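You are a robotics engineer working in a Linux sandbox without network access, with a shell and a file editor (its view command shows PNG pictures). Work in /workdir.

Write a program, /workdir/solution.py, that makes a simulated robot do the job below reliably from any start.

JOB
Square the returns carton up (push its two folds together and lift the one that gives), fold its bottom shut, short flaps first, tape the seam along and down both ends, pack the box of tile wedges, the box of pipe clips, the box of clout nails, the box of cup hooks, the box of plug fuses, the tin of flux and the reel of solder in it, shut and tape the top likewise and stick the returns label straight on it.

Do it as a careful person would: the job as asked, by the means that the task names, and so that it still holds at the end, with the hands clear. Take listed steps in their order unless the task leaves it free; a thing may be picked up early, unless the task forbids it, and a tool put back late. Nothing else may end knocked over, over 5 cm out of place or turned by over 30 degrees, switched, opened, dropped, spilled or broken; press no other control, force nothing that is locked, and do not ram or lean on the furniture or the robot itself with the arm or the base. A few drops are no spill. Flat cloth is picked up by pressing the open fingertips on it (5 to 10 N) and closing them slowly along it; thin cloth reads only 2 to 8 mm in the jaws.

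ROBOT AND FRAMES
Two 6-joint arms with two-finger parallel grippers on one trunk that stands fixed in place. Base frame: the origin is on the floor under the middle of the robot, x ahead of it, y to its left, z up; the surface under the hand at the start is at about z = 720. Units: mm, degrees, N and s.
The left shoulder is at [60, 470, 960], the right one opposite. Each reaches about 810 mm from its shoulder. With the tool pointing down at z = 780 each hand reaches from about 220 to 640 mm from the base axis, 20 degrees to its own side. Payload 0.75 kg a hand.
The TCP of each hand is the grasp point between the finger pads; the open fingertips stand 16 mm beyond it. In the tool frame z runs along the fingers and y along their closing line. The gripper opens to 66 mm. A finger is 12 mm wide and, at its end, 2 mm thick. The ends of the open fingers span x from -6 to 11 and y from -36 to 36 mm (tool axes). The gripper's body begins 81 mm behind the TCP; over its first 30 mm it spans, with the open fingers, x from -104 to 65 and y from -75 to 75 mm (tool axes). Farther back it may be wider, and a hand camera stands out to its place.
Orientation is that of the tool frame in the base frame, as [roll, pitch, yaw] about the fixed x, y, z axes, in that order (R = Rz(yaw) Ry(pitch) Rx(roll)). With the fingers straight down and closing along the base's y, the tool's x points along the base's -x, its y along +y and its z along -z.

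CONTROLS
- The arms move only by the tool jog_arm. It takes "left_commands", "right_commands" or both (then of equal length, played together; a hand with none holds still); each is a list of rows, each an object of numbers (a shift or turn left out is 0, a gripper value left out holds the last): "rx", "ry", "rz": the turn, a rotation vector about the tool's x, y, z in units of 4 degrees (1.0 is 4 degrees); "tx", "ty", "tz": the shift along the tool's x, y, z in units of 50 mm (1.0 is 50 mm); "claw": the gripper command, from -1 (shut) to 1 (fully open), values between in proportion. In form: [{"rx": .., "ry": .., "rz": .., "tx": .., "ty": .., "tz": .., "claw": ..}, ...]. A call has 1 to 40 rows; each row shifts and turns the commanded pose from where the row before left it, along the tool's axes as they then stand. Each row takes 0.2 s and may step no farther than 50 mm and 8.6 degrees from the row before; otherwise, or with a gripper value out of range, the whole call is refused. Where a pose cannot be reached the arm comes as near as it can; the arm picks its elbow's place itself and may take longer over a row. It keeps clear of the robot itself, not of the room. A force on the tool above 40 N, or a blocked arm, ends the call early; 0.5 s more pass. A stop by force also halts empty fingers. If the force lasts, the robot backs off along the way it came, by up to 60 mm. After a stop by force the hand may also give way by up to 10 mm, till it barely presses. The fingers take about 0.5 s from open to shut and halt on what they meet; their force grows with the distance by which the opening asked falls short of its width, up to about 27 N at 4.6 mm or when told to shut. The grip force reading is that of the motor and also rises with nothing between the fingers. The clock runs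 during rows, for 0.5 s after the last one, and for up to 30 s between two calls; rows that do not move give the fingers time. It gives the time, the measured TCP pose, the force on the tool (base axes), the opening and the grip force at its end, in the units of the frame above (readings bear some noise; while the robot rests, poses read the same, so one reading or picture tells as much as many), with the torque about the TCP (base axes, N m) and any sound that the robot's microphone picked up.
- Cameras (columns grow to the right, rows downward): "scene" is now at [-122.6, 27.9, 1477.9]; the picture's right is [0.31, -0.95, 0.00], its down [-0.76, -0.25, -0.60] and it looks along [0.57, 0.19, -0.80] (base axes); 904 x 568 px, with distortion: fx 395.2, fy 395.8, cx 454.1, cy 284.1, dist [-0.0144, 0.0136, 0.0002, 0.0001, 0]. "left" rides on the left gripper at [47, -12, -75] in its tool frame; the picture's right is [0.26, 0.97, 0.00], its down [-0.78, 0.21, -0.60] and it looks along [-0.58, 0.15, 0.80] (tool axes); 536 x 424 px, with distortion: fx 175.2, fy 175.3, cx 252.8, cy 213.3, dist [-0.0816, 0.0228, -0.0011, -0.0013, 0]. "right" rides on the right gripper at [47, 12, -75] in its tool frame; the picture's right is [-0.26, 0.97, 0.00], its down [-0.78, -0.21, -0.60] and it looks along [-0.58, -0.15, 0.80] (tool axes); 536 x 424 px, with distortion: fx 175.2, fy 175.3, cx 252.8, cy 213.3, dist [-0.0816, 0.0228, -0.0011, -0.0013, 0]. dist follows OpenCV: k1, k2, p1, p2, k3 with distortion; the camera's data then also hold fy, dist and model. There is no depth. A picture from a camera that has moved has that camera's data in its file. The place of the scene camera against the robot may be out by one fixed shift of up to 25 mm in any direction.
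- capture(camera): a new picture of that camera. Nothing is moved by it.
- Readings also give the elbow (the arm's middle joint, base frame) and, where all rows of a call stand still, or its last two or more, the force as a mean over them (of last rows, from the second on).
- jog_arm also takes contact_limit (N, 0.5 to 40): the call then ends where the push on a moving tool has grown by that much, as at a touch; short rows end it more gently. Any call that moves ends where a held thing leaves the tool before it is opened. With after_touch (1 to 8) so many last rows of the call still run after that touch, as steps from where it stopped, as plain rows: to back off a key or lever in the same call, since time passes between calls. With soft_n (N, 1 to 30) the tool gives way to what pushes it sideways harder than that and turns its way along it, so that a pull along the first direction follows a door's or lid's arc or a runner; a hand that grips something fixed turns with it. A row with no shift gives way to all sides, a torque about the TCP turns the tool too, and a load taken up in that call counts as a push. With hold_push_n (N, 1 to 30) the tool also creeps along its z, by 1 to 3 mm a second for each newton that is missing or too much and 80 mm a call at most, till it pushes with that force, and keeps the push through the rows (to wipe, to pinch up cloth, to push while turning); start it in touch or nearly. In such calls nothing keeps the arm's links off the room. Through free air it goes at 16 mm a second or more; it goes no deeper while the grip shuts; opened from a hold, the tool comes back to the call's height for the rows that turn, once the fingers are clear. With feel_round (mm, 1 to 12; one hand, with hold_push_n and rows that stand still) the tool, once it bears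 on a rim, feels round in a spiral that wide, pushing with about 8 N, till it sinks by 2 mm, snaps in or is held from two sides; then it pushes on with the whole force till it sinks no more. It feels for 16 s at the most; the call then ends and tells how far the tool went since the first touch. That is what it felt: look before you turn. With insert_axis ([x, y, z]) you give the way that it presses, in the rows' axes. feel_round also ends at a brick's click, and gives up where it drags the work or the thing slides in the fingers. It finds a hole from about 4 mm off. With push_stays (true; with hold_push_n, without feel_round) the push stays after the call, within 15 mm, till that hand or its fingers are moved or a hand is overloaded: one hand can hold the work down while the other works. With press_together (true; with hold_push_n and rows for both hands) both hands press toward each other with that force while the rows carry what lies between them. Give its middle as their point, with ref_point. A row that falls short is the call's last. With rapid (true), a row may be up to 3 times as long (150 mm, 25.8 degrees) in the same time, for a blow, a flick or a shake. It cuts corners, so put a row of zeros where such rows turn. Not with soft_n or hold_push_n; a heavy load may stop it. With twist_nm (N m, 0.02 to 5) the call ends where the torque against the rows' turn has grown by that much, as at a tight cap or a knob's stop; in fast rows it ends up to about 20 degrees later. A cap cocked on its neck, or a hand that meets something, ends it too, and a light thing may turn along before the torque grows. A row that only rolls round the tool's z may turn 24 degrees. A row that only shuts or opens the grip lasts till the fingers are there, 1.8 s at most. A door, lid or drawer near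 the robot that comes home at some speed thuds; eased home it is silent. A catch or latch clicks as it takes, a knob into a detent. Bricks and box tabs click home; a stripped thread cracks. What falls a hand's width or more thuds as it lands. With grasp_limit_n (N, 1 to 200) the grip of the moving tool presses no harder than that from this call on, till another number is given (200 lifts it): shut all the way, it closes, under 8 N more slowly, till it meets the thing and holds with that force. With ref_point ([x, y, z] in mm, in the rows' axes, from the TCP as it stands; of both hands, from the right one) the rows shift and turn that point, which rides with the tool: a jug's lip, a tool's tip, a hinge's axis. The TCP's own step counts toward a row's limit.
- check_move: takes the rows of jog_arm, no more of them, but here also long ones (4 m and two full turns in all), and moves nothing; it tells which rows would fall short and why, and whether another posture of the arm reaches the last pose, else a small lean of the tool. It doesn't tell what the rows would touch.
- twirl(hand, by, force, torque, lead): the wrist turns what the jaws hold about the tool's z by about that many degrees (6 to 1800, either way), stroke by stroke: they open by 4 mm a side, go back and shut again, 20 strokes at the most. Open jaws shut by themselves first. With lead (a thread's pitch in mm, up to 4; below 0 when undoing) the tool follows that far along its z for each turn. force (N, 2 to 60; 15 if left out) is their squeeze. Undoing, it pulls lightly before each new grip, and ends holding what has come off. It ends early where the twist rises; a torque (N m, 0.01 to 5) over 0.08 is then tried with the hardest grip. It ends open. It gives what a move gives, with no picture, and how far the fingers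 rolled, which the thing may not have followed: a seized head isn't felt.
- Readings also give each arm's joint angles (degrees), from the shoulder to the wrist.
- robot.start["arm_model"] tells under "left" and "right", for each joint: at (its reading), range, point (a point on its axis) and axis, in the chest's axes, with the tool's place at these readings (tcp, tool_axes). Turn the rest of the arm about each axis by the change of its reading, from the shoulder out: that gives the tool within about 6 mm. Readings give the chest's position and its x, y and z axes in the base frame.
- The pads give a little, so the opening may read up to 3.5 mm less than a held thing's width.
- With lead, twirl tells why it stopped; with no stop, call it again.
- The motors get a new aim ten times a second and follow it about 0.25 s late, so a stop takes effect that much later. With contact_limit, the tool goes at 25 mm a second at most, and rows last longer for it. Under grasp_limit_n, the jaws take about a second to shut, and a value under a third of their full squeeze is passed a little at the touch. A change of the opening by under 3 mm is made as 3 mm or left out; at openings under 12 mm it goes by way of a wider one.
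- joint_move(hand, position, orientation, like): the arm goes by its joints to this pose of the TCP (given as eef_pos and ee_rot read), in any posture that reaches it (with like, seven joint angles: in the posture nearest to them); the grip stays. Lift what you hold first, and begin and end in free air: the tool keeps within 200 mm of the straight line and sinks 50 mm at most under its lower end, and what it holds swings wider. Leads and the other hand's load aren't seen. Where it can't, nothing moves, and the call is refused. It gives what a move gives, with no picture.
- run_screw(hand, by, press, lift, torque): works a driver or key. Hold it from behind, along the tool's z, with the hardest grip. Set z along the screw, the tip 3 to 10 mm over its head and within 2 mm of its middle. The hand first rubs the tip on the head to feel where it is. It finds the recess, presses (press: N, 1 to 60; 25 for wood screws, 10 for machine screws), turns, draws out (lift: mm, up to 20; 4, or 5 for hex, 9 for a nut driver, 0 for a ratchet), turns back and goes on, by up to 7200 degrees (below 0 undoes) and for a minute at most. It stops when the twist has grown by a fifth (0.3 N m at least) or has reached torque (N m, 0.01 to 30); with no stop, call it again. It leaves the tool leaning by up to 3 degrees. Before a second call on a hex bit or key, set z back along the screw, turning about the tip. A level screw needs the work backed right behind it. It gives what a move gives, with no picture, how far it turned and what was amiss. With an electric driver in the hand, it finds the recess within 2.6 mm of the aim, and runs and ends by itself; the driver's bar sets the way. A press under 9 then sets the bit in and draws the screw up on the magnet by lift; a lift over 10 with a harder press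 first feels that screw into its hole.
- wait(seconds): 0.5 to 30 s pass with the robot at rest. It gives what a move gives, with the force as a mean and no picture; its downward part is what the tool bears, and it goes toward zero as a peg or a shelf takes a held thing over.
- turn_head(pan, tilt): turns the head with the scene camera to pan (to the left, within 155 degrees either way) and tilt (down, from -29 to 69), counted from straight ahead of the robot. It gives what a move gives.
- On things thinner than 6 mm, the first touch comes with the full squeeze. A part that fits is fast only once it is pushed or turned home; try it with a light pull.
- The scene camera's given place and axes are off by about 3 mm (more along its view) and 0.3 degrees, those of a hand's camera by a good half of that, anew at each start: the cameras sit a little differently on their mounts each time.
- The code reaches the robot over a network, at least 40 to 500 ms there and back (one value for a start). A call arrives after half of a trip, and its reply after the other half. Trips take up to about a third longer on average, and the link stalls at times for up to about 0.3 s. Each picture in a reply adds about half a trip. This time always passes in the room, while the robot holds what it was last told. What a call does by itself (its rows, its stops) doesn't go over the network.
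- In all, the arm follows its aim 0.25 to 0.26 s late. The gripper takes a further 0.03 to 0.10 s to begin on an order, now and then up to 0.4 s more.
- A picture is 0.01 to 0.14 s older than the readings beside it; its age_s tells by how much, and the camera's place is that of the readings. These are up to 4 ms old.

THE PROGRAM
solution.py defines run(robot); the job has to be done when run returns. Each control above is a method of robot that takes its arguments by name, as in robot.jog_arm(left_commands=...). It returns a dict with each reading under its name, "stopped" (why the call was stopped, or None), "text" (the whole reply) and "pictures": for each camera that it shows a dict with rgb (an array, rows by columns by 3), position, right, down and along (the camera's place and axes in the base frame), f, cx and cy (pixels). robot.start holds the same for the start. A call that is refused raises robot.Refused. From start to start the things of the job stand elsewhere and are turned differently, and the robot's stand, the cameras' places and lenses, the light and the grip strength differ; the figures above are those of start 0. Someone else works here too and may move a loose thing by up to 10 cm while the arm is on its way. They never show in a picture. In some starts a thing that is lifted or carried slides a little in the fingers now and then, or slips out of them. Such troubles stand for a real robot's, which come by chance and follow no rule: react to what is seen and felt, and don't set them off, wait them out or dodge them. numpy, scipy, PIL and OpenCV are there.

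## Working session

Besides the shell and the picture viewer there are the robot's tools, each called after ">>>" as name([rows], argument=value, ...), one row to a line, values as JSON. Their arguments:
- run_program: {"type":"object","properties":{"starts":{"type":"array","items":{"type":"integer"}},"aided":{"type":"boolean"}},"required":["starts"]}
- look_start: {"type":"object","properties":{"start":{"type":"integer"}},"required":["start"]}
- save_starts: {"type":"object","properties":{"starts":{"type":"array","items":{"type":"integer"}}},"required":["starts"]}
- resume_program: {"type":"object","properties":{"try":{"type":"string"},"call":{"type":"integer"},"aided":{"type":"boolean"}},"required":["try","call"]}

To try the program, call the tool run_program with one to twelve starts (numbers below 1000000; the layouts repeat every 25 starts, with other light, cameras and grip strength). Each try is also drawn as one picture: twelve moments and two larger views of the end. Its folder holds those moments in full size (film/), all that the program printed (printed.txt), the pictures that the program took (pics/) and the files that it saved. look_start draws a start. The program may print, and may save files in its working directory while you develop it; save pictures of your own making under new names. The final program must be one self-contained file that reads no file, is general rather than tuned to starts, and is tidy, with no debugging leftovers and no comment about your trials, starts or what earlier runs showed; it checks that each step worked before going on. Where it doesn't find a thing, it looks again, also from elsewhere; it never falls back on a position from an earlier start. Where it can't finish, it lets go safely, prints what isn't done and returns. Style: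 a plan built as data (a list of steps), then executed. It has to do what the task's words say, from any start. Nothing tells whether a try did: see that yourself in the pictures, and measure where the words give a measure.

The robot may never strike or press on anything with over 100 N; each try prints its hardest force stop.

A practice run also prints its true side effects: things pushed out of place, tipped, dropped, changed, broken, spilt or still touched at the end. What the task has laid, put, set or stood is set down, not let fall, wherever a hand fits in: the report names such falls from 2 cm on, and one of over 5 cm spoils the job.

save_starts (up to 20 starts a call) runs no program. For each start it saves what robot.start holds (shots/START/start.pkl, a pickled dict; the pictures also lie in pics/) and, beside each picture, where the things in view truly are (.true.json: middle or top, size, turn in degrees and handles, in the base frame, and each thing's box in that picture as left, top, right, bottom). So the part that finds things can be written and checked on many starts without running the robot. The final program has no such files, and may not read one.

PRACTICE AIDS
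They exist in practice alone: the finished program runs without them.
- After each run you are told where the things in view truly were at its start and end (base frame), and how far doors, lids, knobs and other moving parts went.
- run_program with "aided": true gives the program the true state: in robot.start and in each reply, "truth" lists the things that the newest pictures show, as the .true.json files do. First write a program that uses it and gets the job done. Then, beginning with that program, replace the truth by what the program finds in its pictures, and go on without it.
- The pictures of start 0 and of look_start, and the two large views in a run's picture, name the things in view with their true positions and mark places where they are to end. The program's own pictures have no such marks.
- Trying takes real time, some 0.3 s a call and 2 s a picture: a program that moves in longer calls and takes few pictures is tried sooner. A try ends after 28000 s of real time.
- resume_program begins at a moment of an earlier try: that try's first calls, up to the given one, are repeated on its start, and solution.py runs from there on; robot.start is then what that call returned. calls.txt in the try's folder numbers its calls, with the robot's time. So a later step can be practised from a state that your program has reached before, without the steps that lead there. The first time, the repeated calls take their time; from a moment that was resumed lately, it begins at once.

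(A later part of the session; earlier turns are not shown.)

```bash
cd /workdir; ls; wc -l src/*.py
```

```text
old
pics
runs
shots
solution.py
src
start0
w
x
   207 src/a_geom.py
   253 src/b_motion.py
   175 src/c_sight.py
   261 src/d_space.py
    91 src/dev.py
    58 src/e_carton.py
    84 src/f_looks.py
   180 src/g_eyes.py
   245 src/h_bench.py
   291 src/i_wares.py
   223 src/j_tube.py
   188 src/k_flaps.py
   159 src/l_tape.py
    86 src/m_label.py
    77 src/z_plan.py
  2578 total
```

```bash
cd /workdir; cat src/k_flaps.py; cat w/fm.py; cat w/b.sh
```

```text
# ---------------------------------------------------------------- folding flaps

# A crease springs back by two fifths, so a short flap is bent this far to stay out of the long flaps' way.
TUCKED, SPRUNG = 140, 53


def flap_stations(carton, flap, way, blocks, along=0, later=()):
    """Shut fingers on a flap, for each fold, reach from the crease, gap and force of a way. They end clear of later blocks.

    Fingers that push an upright flap overhang it and bear on its edge. That presses the light carton down."""
    hinge = carton.hinge(flap)
    leans, tilts, rolls = family(range(-20, 61, 10), range(-60, 61, 10), range(0, 360, 90)).T
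    R = hinge.R @ np.array([rot_x(tilt) @ rot_y(lean) @ DOWN @ rot_z(roll) for lean, tilt, roll in zip(leans, tilts, rolls)])
    stations, centring = [], 50 * np.sin(np.radians(tilts))[:, None] * hinge.R[:, 1]
    for fold, reach, gap, force in way:
        axes, board = carton.flap(flap, fold), [carton.flap_block(flap, fold)]
        avoid = [*carton.blocks(but=[flap]), *blocks, *(board if gap > 20 else ()), *(later if fold == way[-1][0] else ())]
        aside = way[-1][0] == 0 or flap in LONG and fold == 90
        barred = leans > (10 * (fold > 20) if flap == RIGHT else -10) if force and fold < 40 else (leans < 30) & aside
        stations.append(Station(tips_at(axes @ (4 + gap, along, reach) + centring, R), SHUT, -force * axes.R[:, 0], avoid, board,
                                np.where(barred, np.inf, np.abs(tilts) / 100 + np.minimum(rolls, 1) * (flap in SHORT))))
    return stations


def folding(flap, last):
    """The way of fingers that fold a flap; on a long one they end pressing the carton down."""
    reach, forces = (55, (3, 8, 9, 18)) if flap in LONG else (45, (2, 7, 7, 5.5 if last == TUCKED else 3.5))
    folds = [0, *range(15, 90, 15), *np.linspace(90, last, 4 if flap in SHORT else 1)]
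    return [(0, reach, 55, 0), (0, reach, 35, 0)] + [(fold, reach, 12 * (fold == 0), np.interp(fold, (0, 15, 80, last), forces))
                                                     for fold in folds]


def check_folded(bench, side, flap, fold):
    """Feels whether a hand has got its flap as far as it should."""
    out, _, up = bench.carton.hinge(flap).local(bench.arms[side].pose @ (TIP * Z))
    if not -16 < math.degrees(math.atan2(4 - out, up)) % 360 - fold < (12 if flap in LONG else 25):
        raise Trouble('a flap does not go down')


def check_unmoved(bench):
    """Fingers that went their way have folded the flaps, unless the carton has gone with them."""
    before = bench.carton.pose
    bench.follow_carton(bench.look())
    if norm(bench.carton.pose.p - before.p) > 30:
        raise Trouble('the carton has slid away from the fingers')


def fold_short_flaps(bench, last, along=0, later=()):
    """Tucks the near flap in and folds the far one, and holds them till their creases have set. Returns the hands' paths.

    Hands that sink between the long flaps sway a little, to slip off an edge that they may have met."""
    carton = bench.carton
    paths = with_room(bench, lambda blocks: bench.plan_both(
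        flap_stations(carton, NEAR, folding(NEAR, TUCKED), blocks),
        flap_stations(carton, FAR, folding(FAR, last), blocks, along, later), turn=15))
    bench.reach_for(*paths)
    bench.tread(paths, 1, -2, 6)
    bench.follow(6, **{path.side: [moved(path.side, path.knots[-3:-2], sway * carton.pose.R[:, 1])[0] for sway in (11, -11, 0)]
                       for path in paths[:1 + (last == TUCKED)]})
    bench.tread(paths, -2, None, 6)
    check_folded(bench, 'left', NEAR, TUCKED)
    check_folded(bench, 'right', FAR, last)
    bench.call('wait', seconds=26)
    return paths


def sweep(carton, flap):
    return [carton.flap_block(flap, fold) for fold in range(15, 91, 15)]


def fold_long_flaps(bench, way_out):
    """The left hand folds its flap and holds the carton by it. The right one then takes a way out and folds the other."""
    carton, paths = bench.carton, []
    for side, flap, later in (('left', LEFT, sweep(carton, RIGHT)), ('right', RIGHT, ())):
        if side == 'right':
            bench.follow(10, right=way_out)
        carton.folds.update(dict.fromkeys(SHORT, 90))
        paths.append(bench.plan(side, flap_stations(carton, flap, folding(flap, 90), bench.things(), 0, later), turn=15))
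        bench.reach_for(paths[-1])
        bench.tread(paths[-1:], 1, None, 6)
        check_folded(bench, side, flap, 90)
        carton.folds[flap] = SPRUNG
    bench.call('wait', seconds=25)
    bench.retreat(*paths)
    check_unmoved(bench)


def fold_bottom(bench):
    """The empty carton needs a finger behind it while the first long flap is pushed."""
    carton = bench.carton
    bench.review()
    if carton.folds[NEAR] == 0:
        bench.retreat(*fold_short_flaps(bench, TUCKED))
        carton.folds.update(dict.fromkeys(SHORT, 90))
        check_unmoved(bench)
    backing = bench.plan('right', flap_stations(carton, RIGHT, [(0, 30, gap, 0) for gap in (45, 22, -1)], bench.things()))
    bench.reach_for(backing)
    bench.tread([backing], 1, None, 6)
    fold_long_flaps(bench, backing.knots[::-1])


def fold_top(bench):
    """Over the wares only the near short flap can be tucked in; the far one is held till a long flap covers it."""
    carton, way_out = bench.carton, []
    keep_site(bench)
    if carton.folds[LEFT] == 0:
        near, far = fold_short_flaps(bench, 97, -35, sweep(carton, LEFT))
        bench.retreat(near)
        way_out = slack(far.knots[-1:])
        for shift in ((0, 0, 25), (-5, 10, 25), (-5, 10, 30), (0, 10, 30)):
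            way_out += moved('right', way_out[-1:], carton.pose.R @ shift)
    fold_long_flaps(bench, way_out)


def check_flaps(bench):
    if min(bench.sight_carton(bench.look(), shaped=True).shape) < 20:
        raise Trouble('a long flap has not kept its fold')


# ---------------------------------------------------------------- moving the carton between both hands

def squeezing_paths(bench, blocks, height, start, way, force):
    """Open fingertips press on both long walls and take the axes between them from a start along a way."""
    hull = bench.carton.hull()
    moments = [(start, 35, 0), (start, 10, 0), *((axes, 0, force) for axes in (start, *way)), (way[-1], 10, 0), (way[-1], 35, 0)]
    slopes, rolls = family(range(-50, 51, 10), (0, 180)).T

    def stations(s):
        R = np.array([rot_x(s * slope) @ frame(-s * Y, y=X) @ rot_z(roll) for slope, roll in zip(slopes, rolls)])
        return [Station(axes @ tips_at((0, s * (HALF_WIDTH + 2 + gap), 0), R), OPEN, -s * push * axes.R[:, 1], blocks + [TOP],
                        [Block(axes.ahead(hull.half[2] - height), hull.half)], np.abs(slopes) / 60)
                for axes, gap, push in moments]

    return bench.plan_both(stations(-1), stations(1), turn=26 if len(way) > 4 else None)


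def turn_over(bench):
    carton, site, height = bench.carton, work_sites(bench)[1], 105

    def paths_for(blocks):
        start, end = carton.pose.shifted(height * Z), site.shifted((carton.top - height) * Z)
        plans = []
        for sense in (1, -1):
            way = [start.shifted(up * Z) for up in (40, 80)]
            way += [carton.pose.toward(site, angle / 180) @ Pose(215 * Z, rot_y(sense * angle)) for angle in range(0, 181, 15)]
            way += [end @ Pose(up * Z, rot_y(180)) for up in (90, 50, 15, -2)]
            with suppress(OutOfReach):
                plans.append(squeezing_paths(bench, blocks, height, start, way, 12))
        if not plans:
            raise OutOfReach('the hands cannot turn the carton over')
        return min(plans, key=lambda paths: sum(path.cost for path in paths))

    bench.review()
    make_room(bench, ground(Carton(site, UPRIGHT).body(), 15))
    paths = with_room(bench, paths_for)
    bench.reach_for(*paths)
    bench.tread(paths, 1, None, 10, 4)
    bench.carton = Carton(site, UPRIGHT)
    bench.reserved = joined(ground(bench.carton.body(), 35), *(ground(box, 45) for box in bench.gun.blocks()))


def slide(bench, site):
    start, end = bench.carton.pose.shifted(75 * Z), site.shifted(75 * Z)
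    paths = squeezing_paths(bench, bench.things(), 75, start, [start.toward(end, 0.5), end], 14)
    bench.reach_for(*paths)
    bench.tread(paths, 1, None, 8, 4)
    bench.carton.pose = site


def off_site(bench, number, leeway):
    site, pose = work_sites(bench)[number], bench.carton.pose
    return norm(site.p - pose.p) > leeway or site.angle_to(pose) > leeway / 3


def keep_site(bench, number=2):
    """Slides the upright carton to one of its sites, unless it stands there."""
    bench.review()
    if off_site(bench, number, 25):
        slide(bench, work_sites(bench)[number])
        bench.review()


def check_site(bench, number):
    bench.review()
    if off_site(bench, number, 45):
        raise Trouble('the carton does not stand where it should')
# fm.py RUN idx... : crops of film frames -> w/m.jpg
import sys,glob
from PIL import Image,ImageDraw
d=sorted(glob.glob('/workdir/runs/%03d_*'%int(sys.argv[1].split(':')[0])+(sys.argv[1].split(':')[1] if ':' in sys.argv[1] else '')))[-1]; fs=sorted(glob.glob(d+'/film/*.png')); print([f.split('/')[-1][:-4] for f in fs])
ids=[int(a) for a in sys.argv[2:]]; cols=2 if len(ids)<5 else 3; w0=1200//cols; h0=w0*2//3
W=Image.new('RGB',(1200,h0*((len(ids)+cols-1)//cols)))
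    m=Image.open(fs[i]).convert('RGB'); w,h=m.size; m=m.crop((int(w*.25),int(h*.15),int(w*.8),int(h*.735))).resize((w0,h0),Image.LANCZOS).point(lambda v:255*(v/255)**.7)
    ImageDraw.Draw(m).text((3,3),fs[i].split('/')[-1][:-4],fill='yellow'); W.paste(m,(k%cols*w0,k//cols*h0))
W.save('/workdir/w/m.jpg')
#!/bin/bash
# b.sh LAST ONCE [RUNDIR STEP] : build a dev solution.py (stop after step LAST; ONCE=max tries or 0; resume at STEP)
cd /workdir
python3 - "$@" <<'Q'
import sys,pickle,base64,glob,os
a=b=''
if len(sys.argv)>3:
    d=sorted(glob.glob(f'runs/{sys.argv[3]}*'))[-1]; n,a,b=pickle.load(open(f'{d}/state{int(sys.argv[4]):02d}.pk','rb')); a,b=(base64.b64encode(x).decode() for x in(a,b)); print('resume',d[5:],'call',n)
src=''.join(open(f).read() for f in sorted(glob.glob('src/[a-z]_*.py')))+f'\nLAST,ONCE={sys.argv[1]},{sys.argv[2]}\nRESUME={a!r}\nRESUME0={b!r}\n'+open('src/dev.py').read()+(open(os.environ['EXP']).read() if os.environ.get('EXP') else '')
compile(src,'solution.py','exec'); open('solution.py','w').write(src)
Q
python3 - <<'Q'
import os,pickle,runpy
os.chdir('/workdir/w/dry'); G=runpy.run_path('/workdir/solution.py')
class R: start=pickle.load(open('/workdir/shots/7/start.pkl','rb'))
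G['Dev'](R)
Q
```

```bash
cd /workdir; cat src/a_geom.py src/b_motion.py
```

```text
import itertools
import math
import re
from collections import namedtuple
from contextlib import suppress
from functools import partial

import cv2
import numpy as np
from scipy import ndimage, optimize, sparse
from scipy.spatial import distance

# ---------------------------------------------------------------- geometry

X, Y, Z = np.eye(3)
TABLE = 720.0


class Trouble(Exception):
    """A step did not work out."""


class OutOfReach(Trouble):
    """An arm cannot follow a path."""


def vec(*a):
    return np.array(a, float)


def norm(v):
    return float(np.linalg.norm(v))


def unit(v):
    return np.asarray(v, float) / np.linalg.norm(v)


def cos_sin(deg):
    return math.cos(math.radians(deg)), math.sin(math.radians(deg))


def wrap(deg, period=360):
    return (deg + period / 2) % period - period / 2


def rot_x(deg):
    c, s = cos_sin(deg)
    return np.array([[1, 0, 0], [0, c, -s], [0, s, c]])


def rot_y(deg):
    c, s = cos_sin(deg)
    return np.array([[c, 0, s], [0, 1, 0], [-s, 0, c]])


def rot_z(deg):
    c, s = cos_sin(deg)
    return np.array([[c, -s, 0], [s, c, 0], [0, 0, 1]])


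def from_rotvec(deg):
    return cv2.Rodrigues(np.radians(np.asarray(deg, float)))[0]


def to_rotvec(R):
    v = vec(R[2, 1] - R[1, 2], R[0, 2] - R[2, 0], R[1, 0] - R[0, 1]) / 2
    s, c = norm(v), (np.trace(R) - 1) / 2
    if s < 1e-4:
        return np.degrees(v if c > 0 else cv2.Rodrigues(R)[0].ravel())
    return v * math.degrees(math.atan2(s, c)) / s


def from_euler(e):
    return rot_z(e[2]) @ rot_y(e[1]) @ rot_x(e[0])


def to_euler(R):
    yaw = math.degrees(math.atan2(R[1, 0], R[0, 0]))
    B = rot_z(-yaw) @ R
    return [math.degrees(math.atan2(-B[1, 2], B[1, 1])), math.degrees(math.atan2(-B[2, 0], B[0, 0])), yaw]


def heading(v):
    return math.degrees(math.atan2(v[1], v[0]))


def frame(z, x=None, y=None):
    """Axes with the given z, and x or y as near to the given direction as can be."""
    z = unit(z)
    if y is None:
        y = np.cross(z, x)
    x = unit(np.cross(y, z))
    return np.column_stack([x, np.cross(z, x), z])


class Pose(namedtuple('Pose', 'p R')):
    """A place and its axes, or a stack of them. pose @ pose chains them, pose @ points maps points."""

    def __matmul__(self, other):
        if isinstance(other, Pose):
            return Pose(self.p + (self.R @ other.p[..., None])[..., 0], self.R @ other.R)
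        return self.p + (self.R @ np.asarray(other, float)[..., None])[..., 0]

    def inverse(self):
        return Pose(-self.R.T @ self.p, self.R.T)

    def local(self, points):
        return (np.asarray(points, float) - self.p) @ self.R

    def shifted(self, d):
        return Pose(self.p + d, self.R)

    def ahead(self, mm):
        return Pose(self.p + mm * self.R[..., 2], self.R)

    def toward(self, other, f):
        return Pose(self.p + f * (other.p - self.p), self.R @ from_rotvec(f * to_rotvec(self.R.T @ other.R)))

    def angle_to(self, other):
        return norm(to_rotvec(self.R.T @ other.R))


def stack(poses):
    return Pose(np.array([pose.p for pose in poses]), np.array([pose.R for pose in poses]))


def turned(R):
    return Pose(np.zeros(R.shape[:-1]), R)


def slid(x, y, yaw):
    return Pose(vec(x, y, 0), rot_z(yaw))


def on_table(x, y, yaw):
    return Pose(vec(x, y, TABLE), rot_z(yaw))


def yaw_of(pose):
    return heading(pose.R[:, 0])


def family(*ranges):
    """Every way of taking one value from each range, as rows."""
    return np.array(list(itertools.product(*ranges)), float)


WORLD = turned(np.eye(3))
DOWN = frame(-Z, y=Y)
TIP = 16.0


def tips_at(point, R):
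    """The tool pose that puts the middle of the fingertips at a point."""
    return Pose(np.asarray(point, float) - TIP * R[..., 2], R)


# ---------------------------------------------------------------- kinematics

SIDES = ('left', 'right')
SIGN = {'left': 1, 'right': -1}
SHOULDER = {side: vec(60, 470 * SIGN[side], 960) for side in SIDES}
UPPER, UPPER_BEND, FORE, HAND = math.hypot(300, 60), math.degrees(math.atan2(60, 300)), 300.0, 199.7
LIMITS = np.array([[-175, 175], [-104, 70], [2, 178], [-175, 175], [-105, 126], [-175, 175]], float)
Links = namedtuple('Links', 'tool elbow wrist axes')


def links(side, q):
    s = -SIGN[side]
    waist = rot_z(s * q[0])
    elbow = SHOULDER[side] + waist @ rot_y(q[1] + UPPER_BEND)[:, 2] * UPPER
    fore = waist @ rot_y(q[1] + q[2])
    wrist = elbow + fore[:, 2] * FORE
    rolled = fore @ rot_z(s * q[3])
    R = rolled @ rot_y(q[4]) @ rot_z(s * q[5])
    axes = np.array([s * Z, waist[:, 1], waist[:, 1], s * fore[:, 2], rolled[:, 1], s * R[:, 2]])
    return Links(Pose(wrist + R[:, 2] * HAND, R), elbow, wrist, axes)


def jacobian(side, q):
    """Shift (mm) and turn (rad) of the tool per radian of each joint."""
    k = links(side, q)
    origins = np.array([SHOULDER[side], SHOULDER[side], k.elbow, k.wrist, k.wrist, k.wrist])
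    return np.vstack([np.cross(k.axes, k.tool.p - origins).T, k.axes.T])


def postures(side, pose):
    """Joint angles for a pose, or a stack, with the elbow up: one set for each way of bending the wrist; NaN if none."""
    s = -SIGN[side]
    x, y, z = (pose.p - pose.R[..., 2] * HAND - SHOULDER[side]).T
    d = np.sqrt(x * x + y * y + z * z)
    d = np.where((d > 60) & (d < UPPER + FORE - 0.5), d, np.nan)
    yaw, lean = np.arctan2(y, x), np.arctan2(np.hypot(x, y), z)
    shoulder = lean - np.arccos((UPPER ** 2 + d * d - FORE ** 2) / (2 * UPPER * d)) - math.radians(UPPER_BEND)
    pitch = lean + np.arccos((FORE ** 2 + d * d - UPPER ** 2) / (2 * FORE * d))
    cy, sy, cp, sp = np.cos(yaw), np.sin(yaw), np.cos(pitch), np.sin(pitch)
    fore = np.array([[cy * cp, -sy, cy * sp], [sy * cp, cy, sy * sp], [-sp, 0 * sp, cp]]).T
    W = fore @ pose.R
    bend = np.arccos(np.clip(W[..., 2, 2], -1, 1))
    return np.degrees([np.array([s * yaw, shoulder, pitch - shoulder, s * np.arctan2(f * W[..., 1, 2], f * W[..., 0, 2]),
                                 f * bend, s * np.arctan2(f * W[..., 2, 1], -f * W[..., 2, 0])]).T for f in (1, -1)])


def margin(q):
    """Degrees to the nearest joint limit."""
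    return np.nan_to_num(np.minimum(q - LIMITS[:, 0], LIMITS[:, 1] - q).min(-1), nan=-1)

# ---------------------------------------------------------------- moving the arms

STIFFNESS = vec(75, 265, 227, 80, 150, 12)
# How far each joint rests from its aim: by its load, by friction and by friction under load; and the doubt in that.
LAG = np.array([[0, 0.08, 0.04, 0.3, 0.15, 0], [0.12, 0.2, 0.1, 0.25, 0.2, 0.2], [0, 0.07, 0.09, 0, 0, 0]]).T
LAG_DOUBT = np.array([[0.01, 0.08, 0.06, 0.6, 0.5, 0.01], [0.08] * 6, [0.01, 0.03, 0.03, 0.01, 0.01, 0.01]]).T
OPEN, SHUT = 66.0, 0.0
NO_PUSH = np.zeros(3)
Way = namedtuple('Way', 'pose opening push', defaults=(None, NO_PUSH))
Knot = namedtuple('Knot', 'q opening push', defaults=(None, NO_PUSH))
Load = namedtuple('Load', 'balls weight centre point up')
NO_LOAD = Load(np.zeros((0, 4)), 0.0, np.zeros(3), TIP * Z, None)


def gravity_torques(side, q):
    k = links(side, q)
    fore = unit(k.wrist - k.elbow)
    masses = [(0.8, (SHOULDER[side] + k.elbow) / 2, 2), (0.45, k.elbow + 120 * fore, 3),
              (0.35, k.wrist - 40 * fore, 4), (0.8, k.wrist + 85 * k.tool.R[:, 2], 6)]
    origins = [SHOULDER[side], SHOULDER[side], k.elbow, k.wrist, k.wrist, k.wrist]
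    out = np.zeros(6)
    for mass, at, joints in masses:
        for i in range(joints):
            arm, axis = at - origins[i], k.axes[i]
            out[i] += 9.81e-3 * mass * (arm[0] * axis[1] - arm[1] * axis[0])
    return out


def lag_terms(side, q, drag):
    weight = gravity_torques(side, q)
    return np.column_stack([weight, -drag, -drag * np.abs(weight)])


def across(orders):
    """Joint aims of the arms (row, arm, joint), changed so that a wrist passes its straight posture in one pure step.

    Returns all but the first, each with the number of the row that it stems from."""
    orders[..., 4] = np.copysign(np.maximum(np.abs(orders[..., 4]), 2), orders[..., 4])
    out, stems = [], []
    for i, (a, b) in enumerate(zip(orders, orders[1:])):
        passing = a[:, 4] * b[:, 4] < 0
        for end in (a, b) if passing.any() else ():
            out.append((a + b) / 2)
            out[-1][passing, 4] = np.copysign(2, end[passing, 4])
        out.append(b)
        stems += [i] * (len(out) - len(stems))
    return list(zip(out, stems))


class Arm:
    """One arm: turns true tool poses into commands and readings into true poses."""

    def __init__(self, side):
        self.side = side
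        self.zero, self.base, self.mount = np.zeros(6), np.zeros(3), np.zeros(6)
        self.sent = self.order = self.aim = self.q = None
        self.lag, self.rests, self.exact = LAG.copy(), [], False
        self.load, self.borne, self.held, self.trail = NO_LOAD, 0.0, None, []
        self.drag, self.push, self.opening = np.zeros(6), np.zeros(3), OPEN

    def read(self, reply):
        side = self.side
        self.q = np.delete(reply[side + '_joint angles'], 2)
        self.raw = Pose(vec(*reply[side + '_eef_pos']), from_euler(reply[side + '_ee_rot']))
        self.force = vec(*reply[side + '_contact_force'])
        self.width = reply[side + '_gripper_width']

    def restart(self):
        """Takes the measured pose for the commanded one, as the robot does after a stop."""
        self.sent, self.order, self.aim, self.exact = self.raw, self.q, self.q, False
        self.drag, self.push = np.zeros(6), np.zeros(3)

    def fall_short(self, before, after, text):
        """Works out what stays commanded when a row between two joint aims ends as a reply's text tells."""
        short = re.search(r'short by ([\d.]+)', text)
        length = norm(links(self.side, before).tool.p - links(self.side, after).tool.p) + 1e-6
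        self.order = after + min(float(short.group(1)) / length if short else 0, 1) * (before - after)
        if short and abs(self.q[4]) < 5:
            self.order += (self.q[3] - self.order[3]) * vec(0, 0, 0, 1, 0, -1)
        self.sent, self.exact = links(self.side, self.order).tool, False

    def true_pose(self, q):
        return links(self.side, q + self.zero).tool.shifted(self.base)

    @property
    def pose(self):
        return self.true_pose(self.q)

    @property
    def goal(self):
        return self.true_pose(self.aim)

    def options(self, pose):
        return postures(self.side, pose.shifted(-self.base)) - self.zero

    def solve(self, pose, near):
        q = min(self.options(pose), key=lambda a: np.abs(a - near).sum())
        if margin(q) < 1:
            raise OutOfReach(f'the {self.side} hand cannot reach {pose.p.round()}')
        return q

    def learn(self):
        """Refits the joints' lag to where the arm has come to rest in free air."""
        if self.borne or abs(self.q[4]) < 12 or self.q[2] < 35 or np.abs(self.q - self.order).max() > 4:
            return
        self.rests.append((lag_terms(self.side, self.q, self.drag), self.q - self.order))
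        terms, errors = map(np.array, zip(*self.rests))
        for i in range(6):
            prior = (0.3 / LAG_DOUBT[i]) ** 2
            self.lag[i] = np.linalg.solve(terms[:, i].T @ terms[:, i] + np.diag(prior),
                                          terms[:, i].T @ errors[:, i] + prior * LAG[i])

    def head_for(self, knot):
        """The joint aims that make the soft joints stand at a knot while the tool bears its load and pushes."""
        self.drag = np.clip(self.drag + (knot.q - self.aim) / 0.4, -1, 1)
        self.aim, self.push = knot.q, knot.push
        self.borne += np.clip(self.load.weight - self.borne, -1.5, 1.5)
        R, lift = links(self.side, self.aim).tool.R, self.borne * Z
        torque = np.cross(R @ self.load.point, self.push) + np.cross(R @ self.load.centre, lift)
        give = np.degrees(jacobian(self.side, self.aim).T @ np.append(self.push + lift, torque) / 1000 / STIFFNESS)
        order = self.aim + give - (self.lag * lag_terms(self.side, self.aim, self.drag)).sum(1)
        order[2] = max(order[2], UPPER_BEND + 6)
        return np.clip(order, LIMITS[:, 0] + 0.5, LIMITS[:, 1] - 0.5)

    def row(self, order, opening):
        """The row for jog_arm that leads on to the given joint aims."""
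        delta = self.sent.inverse() @ links(self.side, order).tool
        turn = to_rotvec(delta.R)
        part = min(1, 49.5 / (norm(delta.p) + 1e-9), 8.55 / (norm(turn) + 1e-9))
        shift, turn = part * delta.p, part * turn
        self.sent, self.order = self.sent @ Pose(shift, from_rotvec(turn)), order
        row = dict(zip(('tx', 'ty', 'tz', 'rx', 'ry', 'rz'), [*(shift / 50).tolist(), *(turn / 4).tolist()]))
        if opening is not None:
            row['claw'], self.opening = claw(opening), opening
        return row


def slack(knots):
    """Knots that leave the jaws as they are and do not push."""
    return [Knot(knot.q) for knot in knots]


def moved(side, knots, shift):
    """Knots with the tool shifted a little."""
    def move(q):
        slopes = jacobian(side, q) * np.repeat((1, 200), 3)[:, None]
        return q + np.degrees(np.linalg.solve(slopes.T @ slopes + 100 * np.eye(6), shift @ slopes[:3]))

    return [knot._replace(q=move(knot.q)) for knot in knots]


def claw(opening):
    return float(2 * opening / OPEN - 1)


class Rig:
    """The robot with both arms."""

    def __init__(self, robot):
        self.robot = robot
        self.arms = {side: Arm(side) for side in SIDES}
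        self.left, self.right = self.arms['left'], self.arms['right']
        self.head_shift, self.head_mount, self.whites, self.heard = np.zeros(3), np.zeros(6), {}, ''
        for arm in self.arms.values():
            arm.read(robot.start)
            arm.restart()

    def call(self, control, **arguments):
        reply = getattr(self.robot, control)(**arguments)
        if 'left_eef_pos' in reply:
            for arm in self.arms.values():
                arm.read(reply)
        self.heard += reply.get('heard') or ''
        return reply

    def move(self, step=30, turn=6, **ways):
        """Takes one or both hands straight to a pose or Way each."""
        ways = {side: way if isinstance(way, Way) else Way(way) for side, way in ways.items()}
        count = max(max(norm(way.pose.p - self.arms[side].goal.p) / 25, way.pose.angle_to(self.arms[side].goal) / 8, 1)
                    for side, way in ways.items())
        knots = {}
        for side, way in ways.items():
            arm = self.arms[side]
            knots[side] = [Knot(arm.aim)]
            for f in np.linspace(0, 1, math.ceil(count) + 1)[1:]:
                q = arm.solve(arm.goal.toward(way.pose, f), knots[side][-1].q)
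                knots[side].append(Knot(q, way.opening, arm.push + f * (way.push - arm.push)))
        self.follow(step, turn, **{side: run[1:] for side, run in knots.items()})

    def follow(self, step=30, turn=6, **knots):
        """Takes one or both arms through Knots, side by side, at most step mm and turn degrees in a row."""
        rows = {side: [] for side in knots}
        last = {side: Knot(self.arms[side].aim, None, self.arms[side].push) for side in knots}
        for pair in zip(*knots.values()):
            target = dict(zip(knots, pair))
            count = max(self.rows_needed(side, last[side], knot, step, turn) for side, knot in target.items())
            for side, (q, opening, push) in target.items():
                rows[side] += [Knot(last[side].q + f * (q - last[side].q), opening,
                                    last[side].push + f * (push - last[side].push)) for f in np.arange(1, count + 1) / count]
            last = target
        self.play(rows)

    @staticmethod
    def rows_needed(side, a, b, step, turn):
        poses = [links(side, q).tool for q in np.linspace(a.q, b.q, 5)]
        pace = max(max(norm(u.p - v.p) / step, u.angle_to(v) / turn) for u, v in zip(poses, poses[1:]))
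        return math.ceil(max(4 * pace, np.abs(b.q - a.q).max() / 8, norm(b.push - a.push) / 5, 1) - 0.05)

    def play(self, knots, tries=3):
        """Sends one row for each knot. An arm that sticks at its straight wrist is bent through it from where it is."""
        arms = [self.arms[side] for side in knots]
        for arm in arms:
            arm.trail += [knot.q for knot in knots[arm.side]]
        orders = [[arm.order] + [arm.head_for(knot) for knot in knots[arm.side]] for arm in arms]
        rows = across(np.array(orders).swapaxes(0, 1))
        while rows:
            passed = [[arm.order for arm in arms]] + [order for order, _ in rows[:40]]
            reply = self.call('jog_arm', **{arm.side + '_commands': [arm.row(order[i], knots[arm.side][stem].opening)
                                                                    for order, stem in rows[:40]] for i, arm in enumerate(arms)})
            short = {key.split()[0]: text for key, text in reply.items() if 'out of reach' in key}
            if reply['stopped']:
                for arm in arms:
                    arm.restart()
                raise Trouble(reply['stopped'])
            if not short:
                rows = rows[40:]
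                continue
            number, tries = min(int(re.search(r'\d+', text).group()) for text in short.values()), tries - 1
            for arm, before, after in zip(arms, passed[number - 1], passed[number]):
                arm.fall_short(before, after, short.get(arm.side, ''))
            if not tries or any(abs(self.arms[side].q[4]) > 5 for side in short):
                for arm in arms:
                    arm.aim, arm.push = arm.q, NO_PUSH
                raise Trouble('an arm fell short at ' + ' and '.join(short.values()))
            through = np.array([arm.order for arm in arms])
            through[:, 4] = passed[number][:, 4]
            rows = [(through, rows[number - 1][1])] + rows[number - 1:]

    def pin(self, side):
        """Tells the robot an arm's present aim outright, so that it is known exactly again."""
        arm = self.arms[side]
        pose = links(side, arm.order).tool
        self.call('joint_move', hand=side, position=pose.p.tolist(), orientation=to_euler(pose.R),
                  like=np.insert(arm.order, 2, 0).tolist())
        arm.sent, arm.exact = pose, True

    def grip(self, **openings):
        """Sets the jaws' openings while the hands stay as they are."""
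        self.call('jog_arm', **{side + '_commands': [{'claw': claw(opening)}] for side, opening in openings.items()})
        for side, opening in openings.items():
            self.arms[side].opening = opening
```

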